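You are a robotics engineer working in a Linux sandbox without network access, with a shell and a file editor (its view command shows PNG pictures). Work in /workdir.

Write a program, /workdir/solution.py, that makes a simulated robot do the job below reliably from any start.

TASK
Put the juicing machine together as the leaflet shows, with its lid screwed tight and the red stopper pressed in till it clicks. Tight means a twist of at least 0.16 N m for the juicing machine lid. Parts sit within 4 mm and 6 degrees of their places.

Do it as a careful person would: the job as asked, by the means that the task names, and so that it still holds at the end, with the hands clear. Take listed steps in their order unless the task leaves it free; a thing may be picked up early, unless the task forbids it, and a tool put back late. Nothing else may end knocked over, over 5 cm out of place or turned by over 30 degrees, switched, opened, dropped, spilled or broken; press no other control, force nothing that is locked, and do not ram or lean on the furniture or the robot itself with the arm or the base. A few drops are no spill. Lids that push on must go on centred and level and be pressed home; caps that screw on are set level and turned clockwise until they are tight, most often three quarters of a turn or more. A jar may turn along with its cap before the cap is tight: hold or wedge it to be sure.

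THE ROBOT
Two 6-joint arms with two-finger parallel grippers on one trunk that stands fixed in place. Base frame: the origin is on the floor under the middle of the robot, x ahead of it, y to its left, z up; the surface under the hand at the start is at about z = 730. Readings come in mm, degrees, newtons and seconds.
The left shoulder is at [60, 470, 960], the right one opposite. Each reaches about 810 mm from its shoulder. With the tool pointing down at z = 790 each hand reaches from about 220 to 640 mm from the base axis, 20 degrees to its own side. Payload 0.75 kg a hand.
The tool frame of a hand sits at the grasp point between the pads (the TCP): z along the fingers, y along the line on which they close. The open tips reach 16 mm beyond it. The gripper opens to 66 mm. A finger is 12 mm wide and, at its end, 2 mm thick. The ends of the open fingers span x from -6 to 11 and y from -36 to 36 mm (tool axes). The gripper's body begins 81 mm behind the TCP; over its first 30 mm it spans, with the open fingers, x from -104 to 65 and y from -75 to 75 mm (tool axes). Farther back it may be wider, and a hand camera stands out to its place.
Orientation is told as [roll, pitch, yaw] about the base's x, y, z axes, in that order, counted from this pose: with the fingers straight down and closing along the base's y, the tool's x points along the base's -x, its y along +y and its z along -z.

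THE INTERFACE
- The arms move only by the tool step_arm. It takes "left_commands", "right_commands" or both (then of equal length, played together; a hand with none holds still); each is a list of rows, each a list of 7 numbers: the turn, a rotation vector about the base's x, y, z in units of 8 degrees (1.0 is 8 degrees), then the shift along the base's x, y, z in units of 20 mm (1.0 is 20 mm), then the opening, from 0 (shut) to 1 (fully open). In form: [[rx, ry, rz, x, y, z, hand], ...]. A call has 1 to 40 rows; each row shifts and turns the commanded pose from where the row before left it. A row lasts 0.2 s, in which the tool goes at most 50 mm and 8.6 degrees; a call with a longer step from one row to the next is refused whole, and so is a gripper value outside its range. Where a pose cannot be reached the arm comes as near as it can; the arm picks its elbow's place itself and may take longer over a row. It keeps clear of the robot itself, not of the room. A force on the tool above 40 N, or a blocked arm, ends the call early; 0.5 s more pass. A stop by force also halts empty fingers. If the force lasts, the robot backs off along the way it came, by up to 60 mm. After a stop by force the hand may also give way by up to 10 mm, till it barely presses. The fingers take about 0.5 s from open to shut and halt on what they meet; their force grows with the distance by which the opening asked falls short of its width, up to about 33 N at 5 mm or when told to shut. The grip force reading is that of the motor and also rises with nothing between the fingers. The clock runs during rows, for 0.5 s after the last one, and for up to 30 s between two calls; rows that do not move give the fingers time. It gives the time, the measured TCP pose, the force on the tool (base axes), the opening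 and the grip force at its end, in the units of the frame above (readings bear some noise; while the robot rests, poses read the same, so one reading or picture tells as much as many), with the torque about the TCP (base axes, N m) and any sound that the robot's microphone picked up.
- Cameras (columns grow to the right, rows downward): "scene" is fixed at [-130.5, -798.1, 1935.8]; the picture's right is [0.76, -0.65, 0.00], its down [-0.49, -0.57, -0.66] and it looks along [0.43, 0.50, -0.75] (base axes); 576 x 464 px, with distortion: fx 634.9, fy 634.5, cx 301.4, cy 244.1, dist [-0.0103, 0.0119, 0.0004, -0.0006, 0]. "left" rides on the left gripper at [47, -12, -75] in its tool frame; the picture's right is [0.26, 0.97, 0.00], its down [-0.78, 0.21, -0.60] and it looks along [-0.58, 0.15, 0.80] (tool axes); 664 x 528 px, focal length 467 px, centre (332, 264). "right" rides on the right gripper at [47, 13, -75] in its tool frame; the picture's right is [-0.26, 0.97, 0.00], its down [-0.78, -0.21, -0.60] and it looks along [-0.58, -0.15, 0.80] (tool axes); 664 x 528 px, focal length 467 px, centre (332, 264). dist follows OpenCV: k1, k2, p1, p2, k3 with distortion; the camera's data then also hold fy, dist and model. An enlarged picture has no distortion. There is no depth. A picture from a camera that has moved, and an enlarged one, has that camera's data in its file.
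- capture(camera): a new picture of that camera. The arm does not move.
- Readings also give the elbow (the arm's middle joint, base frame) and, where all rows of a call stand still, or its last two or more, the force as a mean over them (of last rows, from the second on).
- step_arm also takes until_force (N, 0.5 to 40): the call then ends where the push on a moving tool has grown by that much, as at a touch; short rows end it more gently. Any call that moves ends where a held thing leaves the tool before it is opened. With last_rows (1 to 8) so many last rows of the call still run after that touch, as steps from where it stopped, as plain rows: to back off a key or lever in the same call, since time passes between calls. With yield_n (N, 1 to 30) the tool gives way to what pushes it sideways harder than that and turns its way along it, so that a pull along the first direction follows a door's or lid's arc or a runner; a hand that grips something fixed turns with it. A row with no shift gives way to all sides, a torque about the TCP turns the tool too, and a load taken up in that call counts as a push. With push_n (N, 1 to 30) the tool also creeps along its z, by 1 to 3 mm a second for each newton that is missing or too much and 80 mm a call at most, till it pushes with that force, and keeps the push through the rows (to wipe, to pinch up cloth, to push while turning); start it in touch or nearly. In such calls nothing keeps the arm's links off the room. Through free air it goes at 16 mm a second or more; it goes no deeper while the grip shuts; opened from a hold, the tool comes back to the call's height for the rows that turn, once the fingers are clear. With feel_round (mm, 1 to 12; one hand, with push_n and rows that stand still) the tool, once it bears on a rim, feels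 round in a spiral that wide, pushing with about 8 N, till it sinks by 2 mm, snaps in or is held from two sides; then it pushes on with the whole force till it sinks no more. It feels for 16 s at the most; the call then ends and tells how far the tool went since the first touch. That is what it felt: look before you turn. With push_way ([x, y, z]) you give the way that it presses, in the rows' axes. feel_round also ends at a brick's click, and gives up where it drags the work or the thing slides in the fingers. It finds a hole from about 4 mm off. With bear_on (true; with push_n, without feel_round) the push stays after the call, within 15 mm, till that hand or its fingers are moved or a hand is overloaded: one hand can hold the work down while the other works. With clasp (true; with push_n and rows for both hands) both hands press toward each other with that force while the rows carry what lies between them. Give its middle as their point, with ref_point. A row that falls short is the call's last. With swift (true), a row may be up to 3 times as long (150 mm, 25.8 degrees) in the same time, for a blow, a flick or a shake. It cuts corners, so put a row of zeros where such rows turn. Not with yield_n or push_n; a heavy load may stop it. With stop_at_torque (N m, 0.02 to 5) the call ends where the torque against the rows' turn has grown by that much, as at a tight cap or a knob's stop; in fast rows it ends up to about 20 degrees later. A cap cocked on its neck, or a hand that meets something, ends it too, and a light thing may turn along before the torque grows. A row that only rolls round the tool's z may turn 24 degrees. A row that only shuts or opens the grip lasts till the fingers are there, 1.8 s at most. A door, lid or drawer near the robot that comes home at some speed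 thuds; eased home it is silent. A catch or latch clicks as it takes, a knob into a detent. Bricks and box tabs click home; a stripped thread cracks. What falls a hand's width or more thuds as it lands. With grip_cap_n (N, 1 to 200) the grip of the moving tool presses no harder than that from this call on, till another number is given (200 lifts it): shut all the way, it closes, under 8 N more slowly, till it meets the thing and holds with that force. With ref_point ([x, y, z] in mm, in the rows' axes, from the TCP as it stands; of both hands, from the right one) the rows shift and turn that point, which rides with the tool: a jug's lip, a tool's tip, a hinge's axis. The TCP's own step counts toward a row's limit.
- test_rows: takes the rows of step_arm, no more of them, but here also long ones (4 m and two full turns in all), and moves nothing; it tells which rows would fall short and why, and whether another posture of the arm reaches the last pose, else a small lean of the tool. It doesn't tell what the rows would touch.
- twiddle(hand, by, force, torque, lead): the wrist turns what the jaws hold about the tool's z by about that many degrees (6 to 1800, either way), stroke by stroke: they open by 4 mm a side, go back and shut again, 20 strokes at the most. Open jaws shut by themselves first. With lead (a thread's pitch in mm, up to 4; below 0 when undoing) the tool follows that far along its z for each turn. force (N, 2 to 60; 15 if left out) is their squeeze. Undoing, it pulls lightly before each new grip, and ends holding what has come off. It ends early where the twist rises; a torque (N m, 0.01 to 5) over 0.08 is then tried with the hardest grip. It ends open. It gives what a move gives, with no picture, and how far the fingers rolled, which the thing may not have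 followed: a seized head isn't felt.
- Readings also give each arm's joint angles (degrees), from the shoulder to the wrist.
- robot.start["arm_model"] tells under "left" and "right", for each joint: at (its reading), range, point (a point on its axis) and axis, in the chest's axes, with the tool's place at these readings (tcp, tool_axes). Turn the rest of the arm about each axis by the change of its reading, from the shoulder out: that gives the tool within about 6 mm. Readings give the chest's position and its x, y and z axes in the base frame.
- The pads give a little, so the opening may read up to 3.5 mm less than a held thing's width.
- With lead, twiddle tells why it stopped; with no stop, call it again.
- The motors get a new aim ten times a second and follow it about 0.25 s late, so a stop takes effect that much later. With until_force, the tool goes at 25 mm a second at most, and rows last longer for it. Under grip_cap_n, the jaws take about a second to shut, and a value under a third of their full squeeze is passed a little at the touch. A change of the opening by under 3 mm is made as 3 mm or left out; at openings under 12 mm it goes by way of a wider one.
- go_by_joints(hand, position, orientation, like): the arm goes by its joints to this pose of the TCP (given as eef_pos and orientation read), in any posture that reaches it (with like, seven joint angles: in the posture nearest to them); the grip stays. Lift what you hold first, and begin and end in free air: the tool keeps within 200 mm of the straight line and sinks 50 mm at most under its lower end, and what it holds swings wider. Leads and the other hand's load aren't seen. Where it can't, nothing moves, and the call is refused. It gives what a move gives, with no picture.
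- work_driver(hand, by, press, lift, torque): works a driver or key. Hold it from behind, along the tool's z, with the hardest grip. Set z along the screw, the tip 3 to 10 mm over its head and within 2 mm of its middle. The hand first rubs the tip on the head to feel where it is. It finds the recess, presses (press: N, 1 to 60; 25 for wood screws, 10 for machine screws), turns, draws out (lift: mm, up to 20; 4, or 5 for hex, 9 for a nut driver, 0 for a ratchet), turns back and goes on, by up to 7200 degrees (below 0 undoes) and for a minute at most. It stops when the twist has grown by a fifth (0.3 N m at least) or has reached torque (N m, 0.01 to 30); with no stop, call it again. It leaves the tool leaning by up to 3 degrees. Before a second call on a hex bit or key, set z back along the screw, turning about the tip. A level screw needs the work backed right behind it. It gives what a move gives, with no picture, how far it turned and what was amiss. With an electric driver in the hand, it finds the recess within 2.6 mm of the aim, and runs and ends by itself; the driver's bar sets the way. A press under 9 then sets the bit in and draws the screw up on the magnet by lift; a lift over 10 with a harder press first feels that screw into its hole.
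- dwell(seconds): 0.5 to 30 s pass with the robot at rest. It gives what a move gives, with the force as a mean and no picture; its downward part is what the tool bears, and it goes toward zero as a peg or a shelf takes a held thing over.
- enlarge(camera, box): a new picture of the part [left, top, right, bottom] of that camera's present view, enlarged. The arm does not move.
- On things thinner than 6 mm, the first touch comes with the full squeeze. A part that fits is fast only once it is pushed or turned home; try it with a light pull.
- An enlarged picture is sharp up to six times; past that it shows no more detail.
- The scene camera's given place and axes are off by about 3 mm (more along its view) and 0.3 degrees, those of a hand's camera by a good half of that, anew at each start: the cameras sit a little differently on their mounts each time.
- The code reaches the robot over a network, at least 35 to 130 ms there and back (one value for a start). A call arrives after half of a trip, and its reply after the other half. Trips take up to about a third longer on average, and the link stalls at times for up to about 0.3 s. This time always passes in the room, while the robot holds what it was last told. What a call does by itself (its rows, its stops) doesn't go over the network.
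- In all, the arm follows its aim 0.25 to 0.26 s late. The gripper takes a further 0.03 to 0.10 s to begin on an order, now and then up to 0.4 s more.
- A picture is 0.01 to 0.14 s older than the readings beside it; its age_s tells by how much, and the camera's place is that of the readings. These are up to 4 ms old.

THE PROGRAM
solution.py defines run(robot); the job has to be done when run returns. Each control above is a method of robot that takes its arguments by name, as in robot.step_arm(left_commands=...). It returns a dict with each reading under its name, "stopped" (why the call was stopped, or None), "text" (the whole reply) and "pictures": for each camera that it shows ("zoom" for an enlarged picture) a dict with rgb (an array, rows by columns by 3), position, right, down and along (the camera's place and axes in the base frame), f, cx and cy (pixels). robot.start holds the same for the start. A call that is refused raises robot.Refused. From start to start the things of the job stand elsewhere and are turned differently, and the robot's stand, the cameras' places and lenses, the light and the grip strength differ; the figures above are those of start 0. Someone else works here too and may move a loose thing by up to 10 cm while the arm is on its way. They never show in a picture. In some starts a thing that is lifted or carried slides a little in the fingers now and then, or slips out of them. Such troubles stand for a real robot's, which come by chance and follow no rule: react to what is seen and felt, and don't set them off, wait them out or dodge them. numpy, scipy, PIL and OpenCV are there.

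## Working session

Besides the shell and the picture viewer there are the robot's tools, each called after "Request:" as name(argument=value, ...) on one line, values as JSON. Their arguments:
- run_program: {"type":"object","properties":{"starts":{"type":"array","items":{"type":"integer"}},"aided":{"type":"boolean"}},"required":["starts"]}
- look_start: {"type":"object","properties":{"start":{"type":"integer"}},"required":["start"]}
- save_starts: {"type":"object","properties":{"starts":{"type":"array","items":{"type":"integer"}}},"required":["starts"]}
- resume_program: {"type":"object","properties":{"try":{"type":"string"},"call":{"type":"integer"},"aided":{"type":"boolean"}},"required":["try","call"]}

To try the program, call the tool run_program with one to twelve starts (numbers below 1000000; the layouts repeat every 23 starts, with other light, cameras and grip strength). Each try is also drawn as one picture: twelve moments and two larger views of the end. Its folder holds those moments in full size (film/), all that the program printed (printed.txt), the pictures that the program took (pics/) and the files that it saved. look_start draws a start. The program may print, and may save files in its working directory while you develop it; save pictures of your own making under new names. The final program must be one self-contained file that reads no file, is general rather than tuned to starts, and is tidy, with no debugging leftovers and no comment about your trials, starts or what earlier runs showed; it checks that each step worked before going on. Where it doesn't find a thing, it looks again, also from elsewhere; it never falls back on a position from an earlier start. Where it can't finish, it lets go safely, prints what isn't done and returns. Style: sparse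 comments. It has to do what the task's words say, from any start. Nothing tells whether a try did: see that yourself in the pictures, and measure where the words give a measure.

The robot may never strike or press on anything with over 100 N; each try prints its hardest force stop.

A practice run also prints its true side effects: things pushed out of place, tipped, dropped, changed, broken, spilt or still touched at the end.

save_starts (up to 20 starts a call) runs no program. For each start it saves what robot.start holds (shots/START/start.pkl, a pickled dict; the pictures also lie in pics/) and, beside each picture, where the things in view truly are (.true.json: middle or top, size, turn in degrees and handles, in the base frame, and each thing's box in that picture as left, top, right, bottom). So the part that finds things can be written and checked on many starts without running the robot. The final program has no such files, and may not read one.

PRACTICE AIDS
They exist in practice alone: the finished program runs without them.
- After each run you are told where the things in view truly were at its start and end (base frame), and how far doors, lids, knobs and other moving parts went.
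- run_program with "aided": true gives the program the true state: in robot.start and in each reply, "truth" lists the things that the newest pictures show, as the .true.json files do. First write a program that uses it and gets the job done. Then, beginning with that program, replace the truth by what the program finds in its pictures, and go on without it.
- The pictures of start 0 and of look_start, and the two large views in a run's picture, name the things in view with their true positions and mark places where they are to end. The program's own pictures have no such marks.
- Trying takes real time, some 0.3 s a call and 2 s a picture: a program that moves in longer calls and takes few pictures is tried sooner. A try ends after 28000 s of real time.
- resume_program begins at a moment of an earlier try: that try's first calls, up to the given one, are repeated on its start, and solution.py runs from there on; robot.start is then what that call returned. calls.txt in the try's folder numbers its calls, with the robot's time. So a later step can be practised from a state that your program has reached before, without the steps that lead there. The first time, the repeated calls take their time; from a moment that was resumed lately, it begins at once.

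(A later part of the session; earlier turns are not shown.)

```bash
cd /workdir; ls; ls dev runs | head -80; wc -l dev/*.py; cat solution.py
```

```text
dev
mont.py
pics
runs
shots
solution.py
start0
dev:
L.sh
__pycache__
c1.py
c2.py
c3.py
c4.py
c5.py
c6.py
c7.py
c8.py
c9.py
devlib.py
f0.py
f1.py
f2.py
f3.py
f4.py
g1.py
harness.py
l1.py
p1_geometry.py
p2_shapes.py
p3_vision.py
p4_world.py
p5_motion.py
p6_find.py
p7_job.py
resid.sh
s1.py
t1.py
t2.py
t3.py
t4.py
x0.py

runs:
003_start1
004_start0
005_start11
006_start11
007_start11
007_start15
007_start18
007_start6
008_start17
009_start11
009_start15
009_start18
009_start7
010_start20
011_start0
011_start1
011_start10
011_start11
011_start2
011_start3
011_start4
011_start5
011_start6
011_start7
011_start8
011_start9
012_start0
013_start0
014_start0
014_start5
015_start0
015_start5
016_start3
016_start8
017_start0
017_start5
    33 dev/c1.py
    19 dev/c2.py
    20 dev/c3.py
    28 dev/c4.py
    44 dev/c5.py
    36 dev/c6.py
    42 dev/c7.py
    22 dev/c8.py
    22 dev/c9.py
    28 dev/devlib.py
    33 dev/f0.py
    10 dev/f1.py
    26 dev/f2.py
    15 dev/f3.py
    19 dev/f4.py
    12 dev/g1.py
    74 dev/harness.py
    29 dev/l1.py
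   242 dev/p1_geometry.py
    95 dev/p2_shapes.py
   172 dev/p3_vision.py
   255 dev/p4_world.py
   205 dev/p5_motion.py
   111 dev/p6_find.py
   291 dev/p7_job.py
    17 dev/s1.py
    11 dev/t1.py
    45 dev/t2.py
    29 dev/t3.py
    21 dev/t4.py
    60 dev/x0.py
  2066 total
import sys; sys.path.insert(0,'/workdir/dev')
from harness import *
def run(robot):
    job=begin(robot)
    def go():
        job.survey(); checkpoint(job,'pull')
        job.pull_base()
        for n in ORDER[:4]:
            checkpoint(job,n); job.install(n)
        checkpoint(job,ORDER[4])
    guarded(go)
```

```bash
cd /workdir; cat dev/p1_geometry.py dev/p2_shapes.py
```

```text
"""Assembles the juicing machine in the order of its leaflet.

Every part is a known shape whose edges are fitted to the pictures. One Kalman filter holds the
poses of all parts together with the errors of the two arms and of the cameras, so that each
picture, from whichever camera, tells where the hands and the parts really are.
Lengths are in mm; angles are in degrees, except in twists, which turn by radians.
"""
import cv2
import numpy as np
from scipy.sparse.csgraph import dijkstra
from scipy.spatial import ConvexHull, cKDTree
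from scipy.spatial.transform import Rotation

TABLE, TRAY = 730.0, 735.0
UP = np.array([0.0, 0.0, 1.0])
DOWN_POSE = np.diag([-1.0, 1.0, -1.0])
DEG = np.pi / 180


# ---------------------------------------------------------------- geometry

def turn(vector):
    return Rotation.from_rotvec(vector).as_matrix()


def about(axis, angle):
    i, j = {"x": (1, 2), "y": (2, 0), "z": (0, 1)}[axis]
    cos, sin = np.cos(np.multiply(angle, DEG)), np.sin(np.multiply(angle, DEG))
    axes = np.tile(np.eye(3), np.shape(angle) + (1, 1))
    axes[..., i, i], axes[..., i, j], axes[..., j, i], axes[..., j, j] = cos, -sin, sin, cos
    return axes


def frame(point=(0, 0, 0), axes=np.eye(3)):
    pose = np.tile(np.eye(4), np.broadcast_shapes(np.shape(point)[:-1], np.shape(axes)[:-2]) + (1, 1))
    pose[..., :3, :3], pose[..., :3, 3] = axes, point
    return pose


def spun(angle):
    return frame(axes=about("z", angle))


def inverse(pose):
    return np.linalg.inv(pose)


def carry(pose, points):
    return np.asarray(points, float) @ pose[:3, :3].T + pose[:3, 3]


def twisted(pose, twist):
    """The pose shifted by twist[:3] and turned about its own origin by twist[3:]."""
    return frame(pose[:3, 3] + twist[:3], turn(twist[3:]) @ pose[:3, :3])


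def twist_between(start, end):
    spin = Rotation.from_matrix(end[:3, :3] @ start[:3, :3].T).as_rotvec()
    return np.r_[end[:3, 3] - start[:3, 3], spin]


def shifted(pose, by):
    return frame(pose[..., :3, 3] + by, pose[..., :3, :3])


def norm(vector):
    return float(np.linalg.norm(vector))


def unit(vector):
    return np.asarray(vector, float) / max(norm(vector), 1e-9)


def bearing(vector):
    return float(np.arctan2(vector[1], vector[0]) / DEG)


def wrapped(angle):
    return (angle + 180) % 360 - 180


def tilt_of(pose):
    return float(np.arccos(np.clip(pose[2, 2], -1, 1)) / DEG)


def polar(radius, angle, z=0.0):
    return np.array([radius * np.cos(angle * DEG), radius * np.sin(angle * DEG), z])


def lever(offset):
    """Carries a twist over to a point that lies at this offset from its centre."""
    x, y, z = offset
    matrix = np.eye(6)
    matrix[:3, 3:] = [[0, z, -y], [-z, 0, x], [y, -x, 0]]
    return matrix


def both(axes):
    return np.kron(np.eye(2), axes)


def spread(mm, degrees):
    return np.r_[np.ones(3) * mm, np.ones(3) * np.multiply(degrees, DEG)]


class Lathe:
    """A surface of revolution about an upright axis, given by its (radius, height) profile."""

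    def __init__(self, profile, at=(0, 0), opaque=True):
        self.profile = np.array(profile, float)
        self.at = np.r_[at[:2], 0.0]
        self.opaque = opaque

    def hides(self, eye, rays, ends):
        eye = eye - self.at
        (r0, z0), (r1, z1) = self.profile[:-1].T, self.profile[1:].T
        z1 = np.where(abs(z1 - z0) < 0.02, z0 + 0.02, z1)
        slope = (r1 - r0) / (z1 - z0)
        start, rate = r0 + slope * (eye[2] - z0), slope * rays[:, 2:]
        a = (rays[:, :2] ** 2).sum(1)[:, None] - rate ** 2
        b = (rays[:, :2] @ eye[:2])[:, None] - start * rate
        square = b * b - a * (eye[:2] @ eye[:2] - start ** 2)
        root, a = np.sqrt(np.maximum(square, 0)), np.where(abs(a) < 1e-9, 1e-9, a)
        hit = np.zeros(len(rays), bool)
        for t in ((-b - root) / a, (-b + root) / a):
            z = eye[2] + t * rays[:, 2:]
            hit |= ((square > 0) & (t > 0) & (t < ends[:, None]) & ((z - z0) * (z - z1) <= 0)).any(1)
        return hit

    def skin(self, step):
        points = []
        for start, end in zip(self.profile[:-1], self.profile[1:]):
            for radius, z in np.linspace(start, end, int(norm(end - start) / step) + 2):
                angle = np.linspace(0, 2 * np.pi, int(2 * np.pi * radius / step) + 1, endpoint=False)
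                points.append(np.stack([radius * np.cos(angle), radius * np.sin(angle), z + 0 * angle], 1))
        return np.concatenate(points) + self.at

    def corners(self):
        return np.array([polar(r, a, z) + self.at for r, z in self.profile for a in range(0, 360, 30)])


class Hull:
    """A convex solid."""

    def __init__(self, points, margin=0.0):
        self.points = np.array(points, float)
        self.planes = np.unique(ConvexHull(self.points).equations.round(5), axis=0)
        self.margin = margin
        self.opaque = True

    def hides(self, eye, rays, ends):
        height = self.planes[:, :3] @ eye + self.planes[:, 3] - self.margin
        rate = rays @ self.planes[:, :3].T
        t = -height / np.where(abs(rate) < 1e-9, 1e-9, rate)
        enter = np.where(rate <= -1e-9, t, -np.inf).max(1)
        leave = np.where(rate > -1e-9, t, np.inf).min(1)
        return (enter < np.minimum(leave, ends)) & (enter > 0)

    def skin(self, step):
        points = []
        for corners in self.points[ConvexHull(self.points).simplices]:
            n = int(np.linalg.norm(corners - np.roll(corners, 1, 0), axis=1).max() / step) + 1
            points.append(np.array([(i, j, n - i - j) for i in range(n + 1) for j in range(n + 1 - i)]) / n @ corners)
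        return np.concatenate(points)

    def corners(self):
        return self.points


def box(xs, ys, zs, angle=0.0):
    return np.array([[x, y, z] for x in xs for y in ys for z in zs], float) @ about("z", angle).T


def box_edges(xs, ys, zs, angle=0.0):
    points = box(xs, ys, zs, angle)
    pairs = [(0, 4), (1, 5), (2, 6), (3, 7), (4, 5), (6, 7), (4, 6), (5, 7)]
    return [points[list(pair)] for pair in pairs]


class Shape:
    """Solids, and the edges that show in pictures: rings, straight lines and outlines of cones.

    A ring is (radius, height[, x, y[, from angle, to angle]]), a cone (r0, z0, r1, z1[, x, y]).
    """

    def __init__(self, solids, rings=(), cones=(), lines=()):
        self.solids = solids
        self.rings = [tuple(ring) + (0, 0, 0, 360)[len(ring) - 2:] for ring in rings]
        self.cones = [tuple(cone) + (0, 0)[len(cone) - 4:] for cone in cones]
        self.lines = [np.array(line[i:i + 2], float) for line in lines for i in range(len(line) - 1)]
        self.corners = np.concatenate([solid.corners() for solid in solids])
        self.middle = (self.corners.min(0) + self.corners.max(0)) / 2
        self.size = np.linalg.norm(self.corners - self.middle, axis=1).max()
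        self.height = self.corners[:, 2].max()
        self.radius = np.hypot(*self.corners[:, :2].T).max()
        self.skins = {}

    def edges(self, eye, step):
        """Points about one step apart on all edges seen from the eye, with tangents and edge numbers."""
        pieces = []
        for radius, z, x, y, first, last in self.rings:
            count = max(int((last - first) * DEG * radius / step), int((last - first) / 24), 2)
            angle = (first + (np.arange(count) + 0.5) / count * (last - first)) * DEG
            cos, sin = np.cos(angle), np.sin(angle)
            pieces.append((np.stack([x + radius * cos, y + radius * sin, z + 0 * cos], 1),
                           np.stack([-sin, cos, 0 * cos], 1)))
        lines = list(self.lines)
        for r0, z0, r1, z1, x, y in self.cones:
            away = eye[:2] - (x, y)
            ratio = (r0 + (r1 - r0) / (z1 - z0) * (eye[2] - z0)) / max(norm(away), 1e-6)
            for side in (-1, 1):
                angle = bearing(away) + side * np.arccos(np.clip(ratio, -1, 1)) / DEG
                ends = np.array([polar(r0, angle, z0), polar(r1, angle, z1)]) + (x, y, 0)
                lines.append(ends if abs(ratio) < 0.97 else ends[[0, 0]])
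        for start, end in lines:
            count = int(norm(end - start) / step)
            along = (np.arange(count)[:, None] + 0.5) / max(count, 1)
            pieces.append((start + along * (end - start), np.tile(unit(end - start), (count, 1))))
        numbers = np.concatenate([np.full(len(piece[0]), i) for i, piece in enumerate(pieces)])
        return np.concatenate([p[0] for p in pieces]), np.concatenate([p[1] for p in pieces]), numbers

    def hides(self, pose, eye, points, slack=2.5):
        """Which of the points this shape hides from the eye."""
        back = inverse(pose)
        eye = carry(back, eye)
        rays = carry(back, points) - eye
        length = np.linalg.norm(rays, axis=1)
        along = np.clip(rays @ (self.middle - eye) / length ** 2, 0, 1)
        near = np.linalg.norm(eye + along[:, None] * rays - self.middle, axis=1) < self.size + 5
        hidden = np.zeros(len(points), bool)
        if near.any():
            for solid in self.solids:
                if solid.opaque:
                    hidden[near] |= solid.hides(eye, rays[near], 1 - slack / length[near])
        return hidden

    def skin(self, step):
        """Points about one step apart all over the surface."""
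        if step not in self.skins:
            points = np.concatenate([solid.skin(step) for solid in self.solids])
            self.skins[step] = points[np.unique(np.round(points / (0.8 * step)), axis=0, return_index=True)[1]]
        return self.skins[step]
# ---------------------------------------------------------------- the parts

DECK = 141.0
JUICE_SIDE, PULP_SIDE = 215.0, 145.0
SPOUT_RADIUS, SPOUT_TOP = 109.5, 24.0
RING_RADIUS, PLATE_TOP = 125.3, 11.0


def tray_shape():
    solids, lines = [Hull(box((-174, 174), (-159, 159), (0, 4.5)))], []
    for angle, half, side in ((0, 175, 140), (90, 160, 155), (180, 175, 140), (270, 160, 155)):
        solids.append(Hull(box((half - 2.7, half - 0.3), (-side - 10, side + 10), (0, 8.7), angle)))
        lines += [box([half - inset], (-side, side), [z], angle) for inset, z in ((0, 9), (3, 9), (0, 0.5))]
    return Shape(solids, lines=lines)


def base_shape():
    half = [(-153, 105), (-148, 117), (-136, 121.6), (-55, 121.6), (58.3, 62.8), (71, 47), (76.5, 22)]
    outline = half + [(x, -y) for x, y in half[::-1]]
    seats = [tuple(polar(RING_RADIUS, side)[:2]) for side in (JUICE_SIDE, PULP_SIDE)]
    solids = [Hull([(x, y, z) for x, y in outline for z in (0, 10)]),
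              Lathe([(66, 10), (69.4, 22), (69.4, DECK), (9.6, DECK), (9.6, 156), (7.3, 157), (7.3, 183), (0, 186)]),
              Lathe([(69.4, DECK), (69.4, 156), (65, 156), (65, DECK)])]
    solids += [Lathe([(42.5, 10), (42.5, 15), (39, 15), (39, 10)], at) for at in seats]
    rings = [(69.6, 128.6), (7.7, 183.2), (10, 155.7)]
    rings += [(r, 156.1, 0, 0, *span) for r in (65.0, 69.5) for span in ((-132, 132), (158, 202))]
    rings += [(r, z, *at) for at in seats for r, z in ((42.4, 14.7), (39.4, 14.3))]
    lines = [[(x, y, z) for x, y in outline + outline[:1]] for z in (3.7, 9.8)]
    return Shape(solids, rings, [(71, 40, 70.8, 120), (7.6, 158, 7.6, 182), (10, 143, 10, 155)], lines)


def bowl_shape():
    pulp, juice = ((62, 115), (-10.5, 10.5), (1.2, 21.5), PULP_SIDE), ((62, 99), (-10.5, 10.5), (1.2, 16.5), JUICE_SIDE)
    x, y, _ = polar(SPOUT_RADIUS, JUICE_SIDE)
    solids = [Lathe([(15.5, 0), (62.5, 0), (64.5, 85), (61.5, 85), (59, 5), (15.5, 5), (15.5, 0)], opaque=False),
              Hull(box(*pulp)), Hull(box(*juice)),
              Lathe([(7, 0), (11.5, 0), (11.5, SPOUT_TOP), (7, SPOUT_TOP), (7, 0)], (x, y))]
    rings = [(64.7, 84.7), (61.5, 85), (62.3, 0.8), (58.5, 5.3), (15.5, 2.7),
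             (11.6, 24.2, x, y), (7.2, 24.1, x, y), (11.2, -0.5, x, y)]
    return Shape(solids, rings, [(62.5, 0, 64.5, 85), (11.5, 0, 11.5, 23, x, y)], box_edges(*pulp) + box_edges(*juice))


def cage_shape():
    hoops = [Lathe([(53, 52.5), (57.7, 52.5), (57.7, 62), (53, 61), (53, 52.5)]),
             Lathe([(47, 0), (55.7, 1), (55.7, 8), (47, 8), (47, 0)])]
    bars = Lathe([(54, 8), (56, 53)], opaque=False)
    rings = [(57.8, 62), (53, 60.8), (53.2, 52.5), (57.5, 52.3), (55.8, 8), (47, 8), (55.5, 1.6), (47.2, 0.3)]
    return Shape(hoops + [bars], rings)


CUP_PROFILE = [(0, 0), (36.5, 0), (43, 95), (40, 95), (33.7, 4), (0, 4)]
SHAPES = {
    "base": base_shape(),
    "beaker": Shape([Lathe(CUP_PROFILE, opaque=False)],
                    [(43, 95), (40, 95), (41.8, 72), (40.5, 51.8), (39, 29.8), (36.4, 0), (33.9, 4.5)],
                    [(36.5, 0, 43, 95)]),
    "cup": Shape([Lathe(CUP_PROFILE)], [(42.9, 95), (40, 95), (36.5, 0.5)], [(36.3, 0, 42.8, 95)]),
    "sieve": Shape([Lathe([(0, 0), (25, 0), (38, 17), (38.5, 26.5), (46, 26.5), (46, 31), (35.5, 31), (34, 18),
                           (23.5, 2.5), (0, 2.5)])],
                   [(46, 31), (35.5, 31.1), (45.8, 26.6), (34, 18), (38, 17), (25, 0)], [(25, 0, 37, 16)]),
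    "bowl": bowl_shape(),
    "seal": Shape([Lathe([(10.5, 1.5), (15, 0), (15, 5), (18.6, 5), (19, 19), (10.5, 19), (10.5, 1.5)])],
                  [(19, 19), (10.5, 19.1), (18.6, 5), (10.7, 1.7)], [(18.8, 5, 19, 19)]),
    "cage": cage_shape(),
    "strainer": Shape([Lathe([(30, 0), (39, 1), (39, 8), (50.5, 67.5), (59, 67.5), (59.3, 74), (48.8, 74),
                              (47.5, 65.5), (37, 8), (30, 8), (30, 0)])],
                      [(59.3, 74), (48.8, 74), (58.8, 67.5), (47.5, 65.5), (38.7, 7.5), (39.2, 1.4)],
                      [(39.4, 8, 50.4, 67)]),
    "auger": Shape([Lathe([(0, 0), (26.4, 0), (33, 30), (34, 49.6), (20, 57.4), (10.8, 57.4), (10.7, 78), (0, 80)])],
                   [(10.7, 78), (10.9, 57.4), (34, 49.7), (27, 0.3)], [(10.9, 58, 10.9, 78)]),
    "lid": Shape([Lathe([(66, 0), (70.3, 0), (70.3, 15), (60, 14.8), (66, 0)]),
                  Lathe([(60, 14.8), (27, 15.5), (27, 81), (24, 81), (24, 12)], opaque=False)],
                 [(70.2, 15), (60, 14.8), (69.8, -0.5), (26.8, 79.8), (24, 80), (27, 15.5)], [(27, 15, 27, 80)]),
    "hopper": Shape([Lathe([(27.8, 1), (31.3, 0), (31, 17), (54.6, 43), (53, 44), (28, 18), (23, 17.5), (23, 14),
                            (28, 14), (27.8, 1)])],
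                    [(54.6, 43.3), (22.8, 17.5), (31.4, 0.2), (27.8, 1)], [(31.3, 0, 31, 16), (30.6, 17, 54.5, 43)]),
    "pusher": Shape([Lathe([(0, 0), (21.3, 1), (21.3, 52), (27.6, 52), (28, 55.8), (14, 56.8), (16.8, 84.3),
                            (13, 89.7), (0, 90)])],
                    [(27.8, 56.2), (27.5, 51.5), (16.8, 84.3), (13, 89.7), (14, 56.8), (21.8, 1.8)],
                    [(21.3, 2, 21.3, 52), (14, 57, 16.9, 84)]),
    "stopper": Shape([Lathe([(0, 0), (6.6, 0), (6.6, 14), (10.8, 14), (10.8, 30), (9, 32), (0, 32)])],
                     [(6.6, 0.4), (10.9, 14.1), (10.4, 31.4)], [(6.7, 1, 6.7, 14), (10.9, 14, 10.9, 30)]),
    "tray": tray_shape(),
}


def finger_shape(side):
    sections = [(16, -6, 7, 0, 2.5), (-40, -23, 24, 5, 24), (-50, -27, 28, 6, 26), (-71, -20, 20, 7, 26)]
    return Shape([Hull([(x, side * y, z) for z, x0, x1, y0, y1 in sections for x in (x0, x1) for y in (y0, y1)], 2.0)])


FINGERS = {side: finger_shape(side) for side in (-1, 1)}
PALM = Shape([Hull(box((-22, 30), (-75, 75), (-100, -71)), 2.0), Hull(box((-42, 28), (-32, 32), (-215, -100)), 2.0),
              Hull(box((-118, -42), (-24, 24), (-152, -108)), 2.0)])
LINK = Shape([Hull(box((-28, 28), (-32, 32), (-20, 320)))])
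```

```bash
cd /workdir; cat dev/p7_job.py
```

```text
# ---------------------------------------------------------------- the job

class Grip:
    """Where the finger tips take a part: at this radius and height, across something this wide."""

    def __init__(self, radius, height, width, gap, skews=(0, 12, 24), lean=0.0):
        self.width, self.gap = width, gap
        self.back = about("y", lean) @ UP
        self.skews = np.array(sorted({*skews, *(-skew for skew in skews)}) * 2)
        flips = np.repeat((0, 180), len(self.skews) // 2)
        axes = about("y", lean) @ np.array([[0, 1, 0], [1, 0, 0], [0, 0, -1]]) @ about("z", flips) @ about("y", self.skews)
        self.poses = frame((radius, 0, height) - 11 * axes[:, :, 2], axes)


GRIPS = {"base": Grip(67.2, 151, 5, 26, (0, 15, 25, 35, 45)),
         "beaker": Grip(40.6, 82, 3, 24, lean=3.9), "cup": Grip(40.6, 82, 3, 24, lean=3.9),
         "sieve": Grip(40.7, 27, 10.5, 28), "bowl": Grip(62.6, 69, 3, 24, lean=1.5),
         "seal": Grip(0, 16, 38, 52, (0, 8, 16)), "cage": Grip(55.4, 59, 5, 22), "strainer": Grip(54, 72.5, 10.5, 26),
         "auger": Grip(0, 68, 21.4, 40, (0, 12, 24, 36)), "lid": Grip(0, 64, 54, 66, (0, 12, 24, 36)),
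         "hopper": Grip(46, 35, 2.5, 20, (0, 12), lean=42), "pusher": Grip(0, 74, 31, 50, (24, 36, 48, 60)),
         "stopper": Grip(0, 24, 21.8, 42, (45, 60, 75, 90))}
SIDES = {"left": ("lid", "bowl", "hopper", "auger", "pusher"),
         "right": ("sieve", "cage", "strainer", "cup", "beaker", "seal", "stopper")}


class Job:
    def __init__(self, robot):
        self.world = World(robot)
        self.mover = Mover(self.world)
        self.things, self.arms = self.world.things, self.world.arms
        self.base = self.things["base"]

    def other(self, arm):
        return next(other for other in self.arms.values() if other is not arm)

    # ---- looking

    def view_from(self, arm, target, heading, dip, distance):
        self.mover.travel(arm, viewpoint(arm, np.array(target, float), heading, dip, distance))
        return self.world.look(arm.name)

    def watch(self, arm, height, aside=(0, 0, 0)):
        """Sets the arm aside, where its camera sees the machine at this height."""
        target = self.base.place + UP * height + aside
        pose = viewpoint(arm, target, bearing(target - arm.shoulder), 32, 340)
        if length_of(arm.pose, pose) > 25:
            if arm.opening < 1:
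                self.mover.jaws(arm, FULL_GAP)
            self.mover.travel(arm, pose)

    def survey(self):
        world = self.world
        for arm in self.arms.values():
            self.mover.travel(arm, viewpoint(arm, np.array([520, 0, 745]), -45 * arm.side, 42, 520))
        tiles = [View(world, world.shoot("scene", np.array([470, y, 760]), 480), world.cameras["scene"])
                 for y in (330, 0, -330)]
        for name, xs, ys in (("base", (450, 660), (-110, 140)), ("left tray", (450, 600), (220, 490)),
                             ("right tray", (450, 600), (-440, -180))):
            body = self.things[name]
            world.put(body, likeliest(world, body, tiles, xs, ys)[0], np.r_[15, 15, 0.3, 0.002, 0.002, 2 * DEG])
            for tile in tiles:
                world.fit(tile.picture, [body])
            body.vague = False
        for arm in self.arms.values():
            world.look(arm.name)
        for arm in self.arms.values():
            views = tiles[:2] if arm.name == "left" else tiles[1:]
            for x, y, heading, dip in ((520, 230, -45, 65), (520, 330, 0, 72), (300, 300, -25, 82)):
                if self.view_from(arm, (x, y * arm.side, 745), heading * arm.side, dip, 410):
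                    views.append(View(world, world.picture, self.things[arm.name + " tray"]))
            for name in SIDES[arm.name]:
                body = self.things[name]
                pose, score, _ = likeliest(world, body, views, (200, 730), sorted((30 * arm.side, 620 * arm.side)))
                self.assume(body, pose)

    def assume(self, body, pose):
        """The body rests at about this pose."""
        self.world.put(body, pose, np.zeros(6))
        self.world.loosen(body, np.r_[4, 4, 0.3, 0.002, 0.002, 3 * DEG], frame(pose[:3, 3]))
        if body.name == "stopper":
            self.world.loosen(body, spread(1, 5))

    def inspect(self, arm, body):
        """Looks at a loose part from near by, and finds it again if it has been moved."""
        middle = carry(body.pose, body.shape.middle)
        found = self.view_from(arm, middle, bearing(middle - arm.shoulder), 60, 230 + body.shape.size)
        if found.get(body, 0) < SEEN or body.name == "stopper":
            view = View(self.world, self.world.picture, self.things[arm.name + " tray"])
            pose, score, _ = likeliest(self.world, body, [view], *(middle[:2, None] + (-130, 130)))
            self.assume(body, pose)
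            if self.world.look(arm.name).get(body, 0) < SEEN:
                raise Failure(f"cannot see the {body.name}")

    # ---- planning

    def rate(self, space, poses, raised):
        """The cost of working at these tool poses and above them."""
        slack = np.minimum(space.arm.slack(poses), space.arm.slack(raised))
        cost = np.where(slack > 2, (np.maximum(14 - slack, 0) / 5) ** 2, np.inf)
        fit = np.isfinite(cost)
        if fit.any():
            clear = np.minimum(*(space.clearance(space.arm.joints(p[fit]), 16) for p in (poses, raised)))
            cost[fit] += np.where(clear > 1.5, ((16 - clear) / 5) ** 2, np.inf)
        return cost

    def choose(self, arm, body, seat, rise):
        """The best way to hold the part, and how it is turned about its axis at its seat."""
        grip = GRIPS[body.name]
        space = Space(self.world, arm, [body], grip.gap)
        turns = spun(np.arange(0, 360, 15))[:, None]
        if body.name == "stopper":
            turns = turns @ spun(bearing(body.pose[2, :3]) + 90)
        holds = turns @ grip.poses
        backs = (turns[..., :3, :3] @ grip.back)
        taking, putting = body.pose @ holds, seat @ holds
        take = self.rate(space, taking, shifted(taking, 50 * (UP if body.name == "stopper" else backs @ body.pose[:3, :3].T)))
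        put = self.rate(space, putting, shifted(putting, UP * rise))
        if body.name == "stopper":
            take[np.abs(taking[..., 2, 1]) > 0.1] = np.inf
        total = take[:, None] + put[None] + (grip.skews / 30) ** 2 * (body.name != "stopper")
        if body.name in KEYED:
            total[~np.eye(len(turns), dtype=bool)] = np.inf
        i, j, k = np.unravel_index(total.argmin(), total.shape)
        if not np.isfinite(total.min()):
            raise Failure(f"no way to hold the {body.name}")
        return holds[i, k], putting[j, k], total.min()

    # ---- handling

    def approach(self, arm, body, hold, back):
        """Brings the open fingers round the part, looking twice on the way."""
        grip = GRIPS[body.name]
        top = max(body.shape.height - hold[2, 3], -5) + 16 if body.name not in ("stopper", "base") else 20
        self.mover.travel(arm, shifted(body.pose @ hold, back * (top + 40)))
        self.world.loosen(body, np.r_[1, 1, 0, 0, 0, 0], frame(body.place))
        if self.world.look(arm.name).get(body, 0) < SEEN:
            raise Failure(f"the {body.name} is not where it was")
        self.mover.jaws(arm, grip.gap)
        self.mover.reach(arm, shifted(body.pose @ hold, back * (top + 6)), 2.0)
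        self.world.look(arm.name)
        self.world.look("scene", carry(body.pose, body.shape.middle), 260)
        self.mover.reach(arm, body.pose @ hold, 1.2, speed=50)

    def pull_base(self):
        """Draws the base nearer by its collar, since the hands cannot point down where it stands."""
        world, mover, base, grip = self.world, self.mover, self.base, GRIPS["base"]
        arm = min(self.arms.values(), key=lambda arm: norm(arm.shoulder - base.place))
        self.watch(self.other(arm), 100, (-60, 0, 0))
        world.look(self.other(arm).name)
        holds = spun(180) @ grip.poses
        space = Space(world, arm, [base], grip.gap)
        cost = (grip.skews / 20) ** 2
        for pose in (base.pose, frame((375, *base.place[1:]), base.pose[:3, :3])):
            cost = cost + self.rate(space, pose @ holds, shifted(pose @ holds, UP * 40))
        hold = holds[cost.argmin()]
        self.approach(arm, base, hold, UP)
        mover.jaws(arm, 0)
        height, drag, stalls = arm.place[2], 10.0, 0
        for _ in range(30):
            step = self.next_pull()
            if norm(step) < 6:
                break
            # The waist is weak, so a base that sticks is rocked along the arm's own line.
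            step = step + (stalls > 0) * (-1) ** stalls * 14 * unit((arm.shoulder - arm.place) * (1, 1, 0))
            steer = np.clip(-bearing(base.pose[:3, 0]), -4, 4)
            before = arm.place
            aim = frame(np.r_[(before + step)[:2], height], about("z", steer) @ (base.pose @ hold)[:3, :3])
            mover.strain(arm, aim, drag * unit(step) + 8 * UP)
            moved = (arm.place - before) * (1, 1, 0)
            stalls = stalls + 1 if moved @ step < 0.25 * norm(step) ** 2 else 0
            drag = np.clip(norm(arm.force[:2]), 8, 25)
            base.local = shifted(base.pose, moved)
            world.loosen(base, np.r_[3, 3, 0, 0, 0, 2 * DEG])
            world.look("scene", base.place + UP * 60, 400)
            world.look(self.other(arm).name)
        mover.strain(arm, arm.pose, np.zeros(3))
        mover.jaws(arm, grip.gap)
        mover.straight(arm, shifted(arm.pose, UP * 50))
        world.loosen(base, np.r_[2, 2, 0, 0, 0, 1 * DEG])

    def next_pull(self):
        """The next step toward where both arms can best work on the base, with its plate clear of everything."""
        others = np.concatenate([carry(body.pose, body.shape.skin(SKIN_STEP))
                                 for body in self.world.known() if body is not self.base])
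        tree, rim = cKDTree(others[:, :2]), carry(self.base.pose, self.base.shape.solids[0].skin(10.0))
        options = []
        for slant in np.arange(-0.6, 0.61, 0.1):
            steps = np.arange(0, 300, 5)[:, None] * unit((-1, slant, 0))
            clear = tree.query((rim + steps[:, None])[..., :2], distance_upper_bound=25)[0].min(1)
            clear = np.minimum.accumulate(np.r_[25, clear[1:] + max(20 - clear[0], 0) * 0.8 ** np.arange(1, 60)])
            places = self.base.place + steps
            left, right = (np.linalg.norm((places - arm.shoulder)[:, :2], axis=1) for arm in self.arms.values())
            excess = [(20 - clear) / 4, (np.minimum(left, right) - 525) / 6, (right - 580) / 12, (left - 620) / 12,
                      (378 - places[:, 0]) / 8]
            cost = (np.maximum(excess, 0) ** 2).sum(0) + (steps[:, 1] / 60) ** 2
            options.append((cost.min(), steps[cost.argmin()]))
        step = min(options, key=lambda option: option[0])[1]
        return step * min(22 / max(norm(step), 1), 1)

    def pick(self, arm, body, hold):
        world, mover, grip = self.world, self.mover, GRIPS[body.name]
        back = UP if not grip.back[0] else body.pose[:3, :3] @ about("z", bearing(hold[:3, 3])) @ grip.back
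        self.approach(arm, body, hold, back)
        mover.jaws(arm, 0)
        world.attach(body, arm)
        arm.load = body
        world.loosen(body, spread(1.5, 3), frame((0, 0, 11)))
        mover.straight(arm, shifted(arm.pose, UP * 35), 50)
        self.check_hold(arm, body, False)

    def check_hold(self, arm, body, watched):
        middle = carry(body.pose, body.shape.middle)
        width = 2 * body.shape.size + 110
        names = [arm.name, "scene"] + [self.other(arm).name] * watched
        support = [self.world.look(name, middle if name != arm.name else None, width).get(body, 0) for name in names]
        if max(support) < SEEN:
            raise Dropped(f"lost sight of the {body.name}")

    def seat_of(self, name):
        """The pose in which a part belongs, and the height above it from which it goes in."""
        things = self.things
        if name in ("beaker", "cup"):
            return self.base.pose @ frame(polar(RING_RADIUS, JUICE_SIDE if name == "beaker" else PULP_SIDE, PLATE_TOP)), 5
        below, height, entry = SEATS[name]
        if name == "stopper":
            return things[below].pose @ frame(polar(SPOUT_RADIUS, JUICE_SIDE, height)), entry
        return things[below].pose @ frame((0, 0, height)), entry

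    def goal(self, body, planned, height):
        """The tool pose, near the planned one, that holds the part this high above its seat."""
        seat = self.seat_of(body.name)[0] @ frame((0, 0, height))
        if body.name not in KEYED:
            axes = seat[:3, :3].T @ planned[:3, :3] @ body.local[:3, :3]
            seat = seat @ spun(np.arctan2(axes[1, 0] - axes[0, 1], axes[0, 0] + axes[1, 1]) / DEG)
        return seat @ inverse(body.local)

    def offset(self, body):
        """How far the part is from its seat: sideways, in height and in tilt."""
        pose = inverse(self.seat_of(body.name)[0]) @ body.pose
        return norm(pose[:2, 3]), pose[2, 3], tilt_of(pose)

    def lower(self, arm, body, planned):
        world, mover = self.world, self.mover
        entry = self.seat_of(body.name)[1]
        mover.travel(arm, self.goal(body, planned, entry + 28))
        world.loosen(body, spread(1.5, 3), frame((0, 0, 11)))
        self.check_hold(arm, body, True)
        for height in [entry + 5] + NARROWS.get(body.name, []):
            mover.reach(arm, self.goal(body, planned, height), 1.0, body.place, 40)
            world.loosen(body, spread(0.5, 1), frame((0, 0, 11)))
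            self.check_hold(arm, body, True)
            mover.reach(arm, self.goal(body, planned, height - 2), 0.7, body.place, 40)
        stop = RELEASE.get(body.name, -3)
        if self.offset(body)[1] - stop > 14:
            mover.straight(arm, self.goal(body, planned, stop + 8), 30)
        mover.nudge(arm, self.goal(body, planned, stop), body.place, 3)
        world.loosen(body, spread(1, 2), frame((0, 0, 11)))
        self.check_hold(arm, body, True)

    def release(self, arm, body):
        world, mover, grip = self.world, self.mover, GRIPS[body.name]
        back = UP if not grip.back[0] else -arm.pose[:3, 2]
        world.attach(body, self.base)
        arm.load = None
        mover.jaws(arm, grip.gap)
        if body.name in RELEASE:
            world.put(body, self.seat_of(body.name)[0], np.zeros(6), self.base)
        world.loosen(body, spread(2, 2))
        mover.straight(arm, shifted(arm.pose, back * 30), 50)
        mover.straight(arm, shifted(arm.pose, UP * 30))
        mover.jaws(arm, FULL_GAP)
        self.check_hold(arm, body, True)

    def install(self, name):
        body = self.things[name]
        arm = self.arms["left" if name in SIDES["left"] else "right"]
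        seat, entry = self.seat_of(name)
        self.inspect(arm, body)
        self.watch(self.other(arm), max(seat[2, 3] - TABLE + entry + 20, 110))
        hold, planned, _ = self.choose(arm, body, seat @ frame((0, 0, max(RELEASE.get(name, 0), 0))), entry + 28 - RELEASE.get(name, 0))
        self.pick(arm, body, hold)
        self.lower(arm, body, planned)
        self.release(arm, body)


SEATS = {"sieve": ("beaker", 68.5, 14), "bowl": ("base", DECK, 45), "seal": ("base", DECK, 85), "cage": ("bowl", 5, 80),
         "strainer": ("bowl", 5, 80), "auger": ("base", DECK + 5, 80), "lid": ("bowl", 76, 12),
         "hopper": ("lid", 67, 14), "pusher": ("hopper", -34, 78), "stopper": ("bowl", 10, 14)}
NARROWS = {"bowl": [20], "seal": [50, 20], "auger": [45]}
RELEASE = {"cage": 27, "strainer": 14}
ORDER = ("beaker", "cup", "sieve", "bowl", "seal", "cage", "strainer", "auger", "lid", "hopper", "pusher", "stopper")
```

```bash
cd /workdir; cat dev/p5_motion.py
```

```text
# ---------------------------------------------------------------- moving

STAND = Shape([Hull(box((130, 178), (-600, 600), (700, 835)))])
LEAFLET = Shape([Hull(box((205, 210), (-260, 220), (0, 260)))])
SKIN_STEP = 5.0
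STIFFNESS = np.array([1170, 2400, 3700, 1100, 3000, 170])  # N mm for each degree that a joint lags


class Failure(Exception):
    """A step did not work out."""


class Dropped(Failure):
    """The hand has lost what it held."""


def length_of(start, end):
    twist = twist_between(start, end)
    return max(norm(twist[:3]), norm(twist[3:]) / DEG * 5)


class Space:
    """The room as one arm has to mind it, with its jaws at some gap and with some load."""

    def __init__(self, world, arm, ignore=(), gap=None, load=None):
        self.arm = arm
        other = next(a for a in world.arms.values() if a is not arm)
        fine = [(body.shape, body.pose) for body in world.known() if body not in ignore and body.parent is not arm]
        coarse = other.solids() + [(STAND, frame())]
        tray = world.things["left tray"]
        if tray.local is not None:
            coarse.append((LEAFLET, tray.pose))
        self.tree = cKDTree(np.concatenate([carry(pose, shape.skin(SKIN_STEP)) for shape, pose in fine]
                                           + [carry(pose, shape.skin(14.0)) for shape, pose in coarse]),
                            balanced_tree=False, compact_nodes=False)
        gap = arm.gap if gap is None else gap
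        self.hand = np.concatenate([shape.skin(7.0) + (0, side * gap / 2, 0) for side, shape in FINGERS.items()]
                                   + [PALM.skin(11.0)])
        if load is not None:
            self.hand = np.r_[self.hand, carry(load.local, load.shape.skin(8.0))]

    def clearance(self, joints, enough=30.0):
        frames = self.arm.chain(np.atleast_2d(joints))
        points = np.concatenate([skin @ pose[:, :3, :3].transpose(0, 2, 1) + pose[:, None, :3, 3]
                                 for skin, pose in ((self.hand, frames[5]), (LINK.skin(25.0), frames[3]))], 1)
        distance = self.tree.query(points, distance_upper_bound=enough)[0]
        return np.minimum(np.minimum(distance, points[..., 2] - TABLE + 5).min(1), enough)

    def swept(self, start, end):
        count = int((np.abs(end - start) * (10, 10, 8, 3, 4, 2.2)).max() / 18) + 2
        return np.linspace(start, end, count)

    def way_out(self, joints, margin):
        """Joint angles that lead straight out of a tight spot, as far as that helps."""
        arm, pose = self.arm, self.arm.chain(joints)[5]
        best = self.clearance(joints, margin)[0], joints[None]
        for way in (UP, -pose[:3, 2], unit(UP + 0.4 * unit((arm.shoulder - pose[:3, 3]) * (1, 1, 0)))):
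            if best[0] >= margin:
                break
            poses = shifted(pose, np.arange(0, 170, 12)[:, None] * way)
            path = arm.joints(poses)
            clear = self.clearance(path, margin)
            usable = np.cumprod((clear > clear[0] - 2) & (arm.slack(poses) > min(arm.slack(pose) - 1, 1)))
            last = (clear * usable).argmax()
            if clear[last] > best[0] + 1:
                best = clear[last], path[:last + 1]
        return best[1]

    def route(self, start, end, rng, margin=18.0):
        """Joint angles from start to end along which everything keeps clear."""
        arm = self.arm
        leaving, entering = self.way_out(start, margin), self.way_out(end, margin)
        start, end = leaving[-1], entering[-1]
        ends = self.clearance([start, end], margin)
        between = arm.chain(start + rng.choice([0, 0, 0.25, 0.5, 0.75, 1, 1], (90, 1)) * (end - start))[5]
        back = between[:, :3, 3] - arm.shoulder
        back = -back / np.linalg.norm(back, axis=1)[:, None] * (1, 1, 0) * rng.random((90, 1)) ** 2 * 220
        detours = arm.joints(shifted(between, back + UP * rng.random((90, 1)) ** 1.5 * 260))
        detours = np.clip(detours - arm.offsets, *JOINT_RANGE.T) + arm.offsets
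        nodes = np.r_[[start, end], detours[self.clearance(detours, margin) >= margin]]
        cost = np.linalg.norm((nodes[:, None] - nodes) * (3, 3, 2, 1, 1, 0.7), axis=2) + 8
        passed = {}
        for _ in range(250):
            before = dijkstra(cost, indices=1, return_predecessors=True)[1]
            if before[0] < 0:
                break
            path = [0]
            while path[-1] != 1:
                path.append(before[path[-1]])
            for i, j in zip(path, path[1:]):
                if (i, j) not in passed:
                    sweep = self.swept(nodes[i], nodes[j])
                    steps = np.arange(len(sweep))
                    needed = np.minimum(ends[0] - 1.5 + 2 * steps if i == 0 else margin,
                                        ends[1] - 1.5 + 2 * steps[::-1] if j == 1 else margin)
                    passed[i, j] = (self.clearance(sweep, margin) >= np.minimum(needed, margin)).all()
                if not passed[i, j]:
                    cost[i, j] = cost[j, i] = 0
                    break
            else:
                legs = [self.swept(nodes[i], nodes[j])[1:] for i, j in zip(path, path[1:])]
                return np.concatenate([leaving[1:], *legs, entering[-2::-1]])
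        raise Failure(f"no free way for the {arm.name} hand")


class Mover:
    """Moves the hands to true poses."""

    def __init__(self, world):
        self.world, self.robot = world, world.robot

    def play(self, arm, rows, **options):
        for first in range(0, len(rows), 40):
            reply = self.robot.step_arm(**{arm.name + "_commands": rows[first:first + 40]}, **options)
            self.world.note(reply)
            if reply["stopped"]:
                break
        return reply

    def command(self, arm, aims, rest=1, **options):
        """Sends the joints' aims, one a row, and notes how far the joints end up behind the last one."""
        poses = arm.chain(np.r_[[arm.joints(arm.read) + arm.lag], aims])[5]
        steps = [twist_between(*pair) for pair in zip(poses, poses[1:])] + [np.zeros(6)] * rest
        reply = self.play(arm, [[*(step[3:] / DEG / 8).tolist(), *(step[:3] / 20).tolist(), arm.opening]
                                for step in steps], **options)
        arm.lag = np.zeros(6) if reply["stopped"] else aims[-1] - arm.joints(arm.read)
        return reply

    def drive(self, arm, path, **options):
        """Goes through these joint readings, aiming each joint ahead by what its friction holds back."""
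        now, lag, aims = arm.joints(arm.read), arm.lag, []
        for joints in path:
            wrist = arm.chain(joints)[4][:2, 3] - arm.shoulder[:2]
            band = np.array([0.1, 0.3 + 0.001 * norm(wrist), 0.25, 0.18, 0.2, 0.1])
            lag, now = np.clip(lag + 6 * (joints - now), -band, band), joints
            aims.append(now + lag)
        reply = self.command(arm, aims, **options)
        arm.lag = np.clip(arm.lag, -band, band)
        return reply

    def strain(self, arm, pose, force, rows=4):
        """Aims beyond the pose by as much as it takes to exert this force there."""
        now = arm.joints(arm.read)
        lag = arm.joints(arm.reading_for(pose)) - now + force @ arm.jacobian()[:3] / DEG / STIFFNESS
        lag[0] = np.clip(lag[0], -6.5, 6.5)
        rows = max(rows, int(np.abs(lag - arm.lag).max() / 1.5) + 1)
        return self.command(arm, now + np.linspace(arm.lag, lag, rows + 1)[1:])

    def follow(self, arm, poses, speed, **options):
        """Leads the hand through the poses, gently at both ends; speed is in mm a second."""
        path = [arm.read] + [arm.reading_for(pose) for pose in poses]
        marks = np.cumsum([0] + [length_of(a, b) + 1e-6 for a, b in zip(path, path[1:])])
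        count = int(marks[-1] / (0.2 * speed)) + 1
        if count > 2:
            count += 2
        pace = np.minimum(np.minimum(np.arange(count), np.arange(count)[::-1]) + 1, 3)
        joints = []
        for place in np.interp(np.cumsum(pace) / pace.sum() * marks[-1], marks, np.arange(len(path))):
            i = min(int(place), len(path) - 2)
            joints.append(arm.joints(twisted(path[i], twist_between(path[i], path[i + 1]) * (place - i))))
        return self.drive(arm, joints, **options)

    def straight(self, arm, pose, speed=80.0, **options):
        count = int(length_of(arm.pose, pose) / 25) + 1
        twist = twist_between(arm.pose, pose)
        return self.follow(arm, [twisted(arm.pose, twist * (i + 1) / count) for i in range(count)], speed, **options)

    def nudge(self, arm, pose, point, rows=1):
        """A short move that gets one point right, and spares the large joints small steps as they stick."""
        weigh = lever(point - arm.place) / spread(0.2, 0.7)[:, None]
        rates, miss = weigh @ arm.jacobian(), weigh @ twist_between(arm.pose, pose)
        moving = np.abs(np.linalg.solve(rates, miss)) >= (0.15, 0.7, 0, 0, 0, 0)
        change = np.linalg.lstsq(rates * moving, miss, rcond=1e-6)[0]
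        return self.drive(arm, [arm.joints(arm.read) + change * (i + 1) / rows for i in range(rows)])

    def reach(self, arm, pose, within=1.0, point=None, speed=80.0):
        """Goes straight to the pose, and corrects what the soft joints leave over."""
        local = np.zeros(3) if point is None else carry(inverse(arm.pose), point)
        if length_of(arm.pose, pose) > 15:
            self.check(arm, self.straight(arm, pose, speed))
        for _ in range(4):
            turn_left = norm(twist_between(arm.pose, pose)[3:]) / DEG
            if norm((carry(pose, local) - carry(arm.pose, local)) * (1, 1, 0.5)) < within and turn_left < 1 + within / 2:
                break
            self.check(arm, self.nudge(arm, pose, carry(arm.pose, local)))

    def travel(self, arm, pose, ignore=()):
        space = Space(self.world, arm, ignore, load=arm.load)
        joints = space.route(arm.joints(arm.pose), arm.joints(pose), self.world.rng)
        self.check(arm, self.follow(arm, list(arm.chain(joints)[5]), 130.0 if arm.load else 170.0))

    def check(self, arm, reply):
        if reply["stopped"]:
            raise Failure(f"the {arm.name} arm was stopped: {reply['stopped']}")

    def jaws(self, arm, gap, **options):
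        arm.opening = float(np.clip(gap / FULL_GAP, 0, 1))
        return self.play(arm, [[0] * 6 + [arm.opening]] * 2, **options)


def viewpoint(arm, target, heading, dip, distance):
    """The tool pose from which the hand's camera sees the target between the open fingers."""
    axes = about("z", heading) @ about("y", dip - 60) @ DOWN_POSE
    sight = axes @ unit((-0.5, 0.13 * arm.side, 0.866))
    return frame(target - distance * sight - axes @ (47, -12 * arm.side, -75), axes)
```

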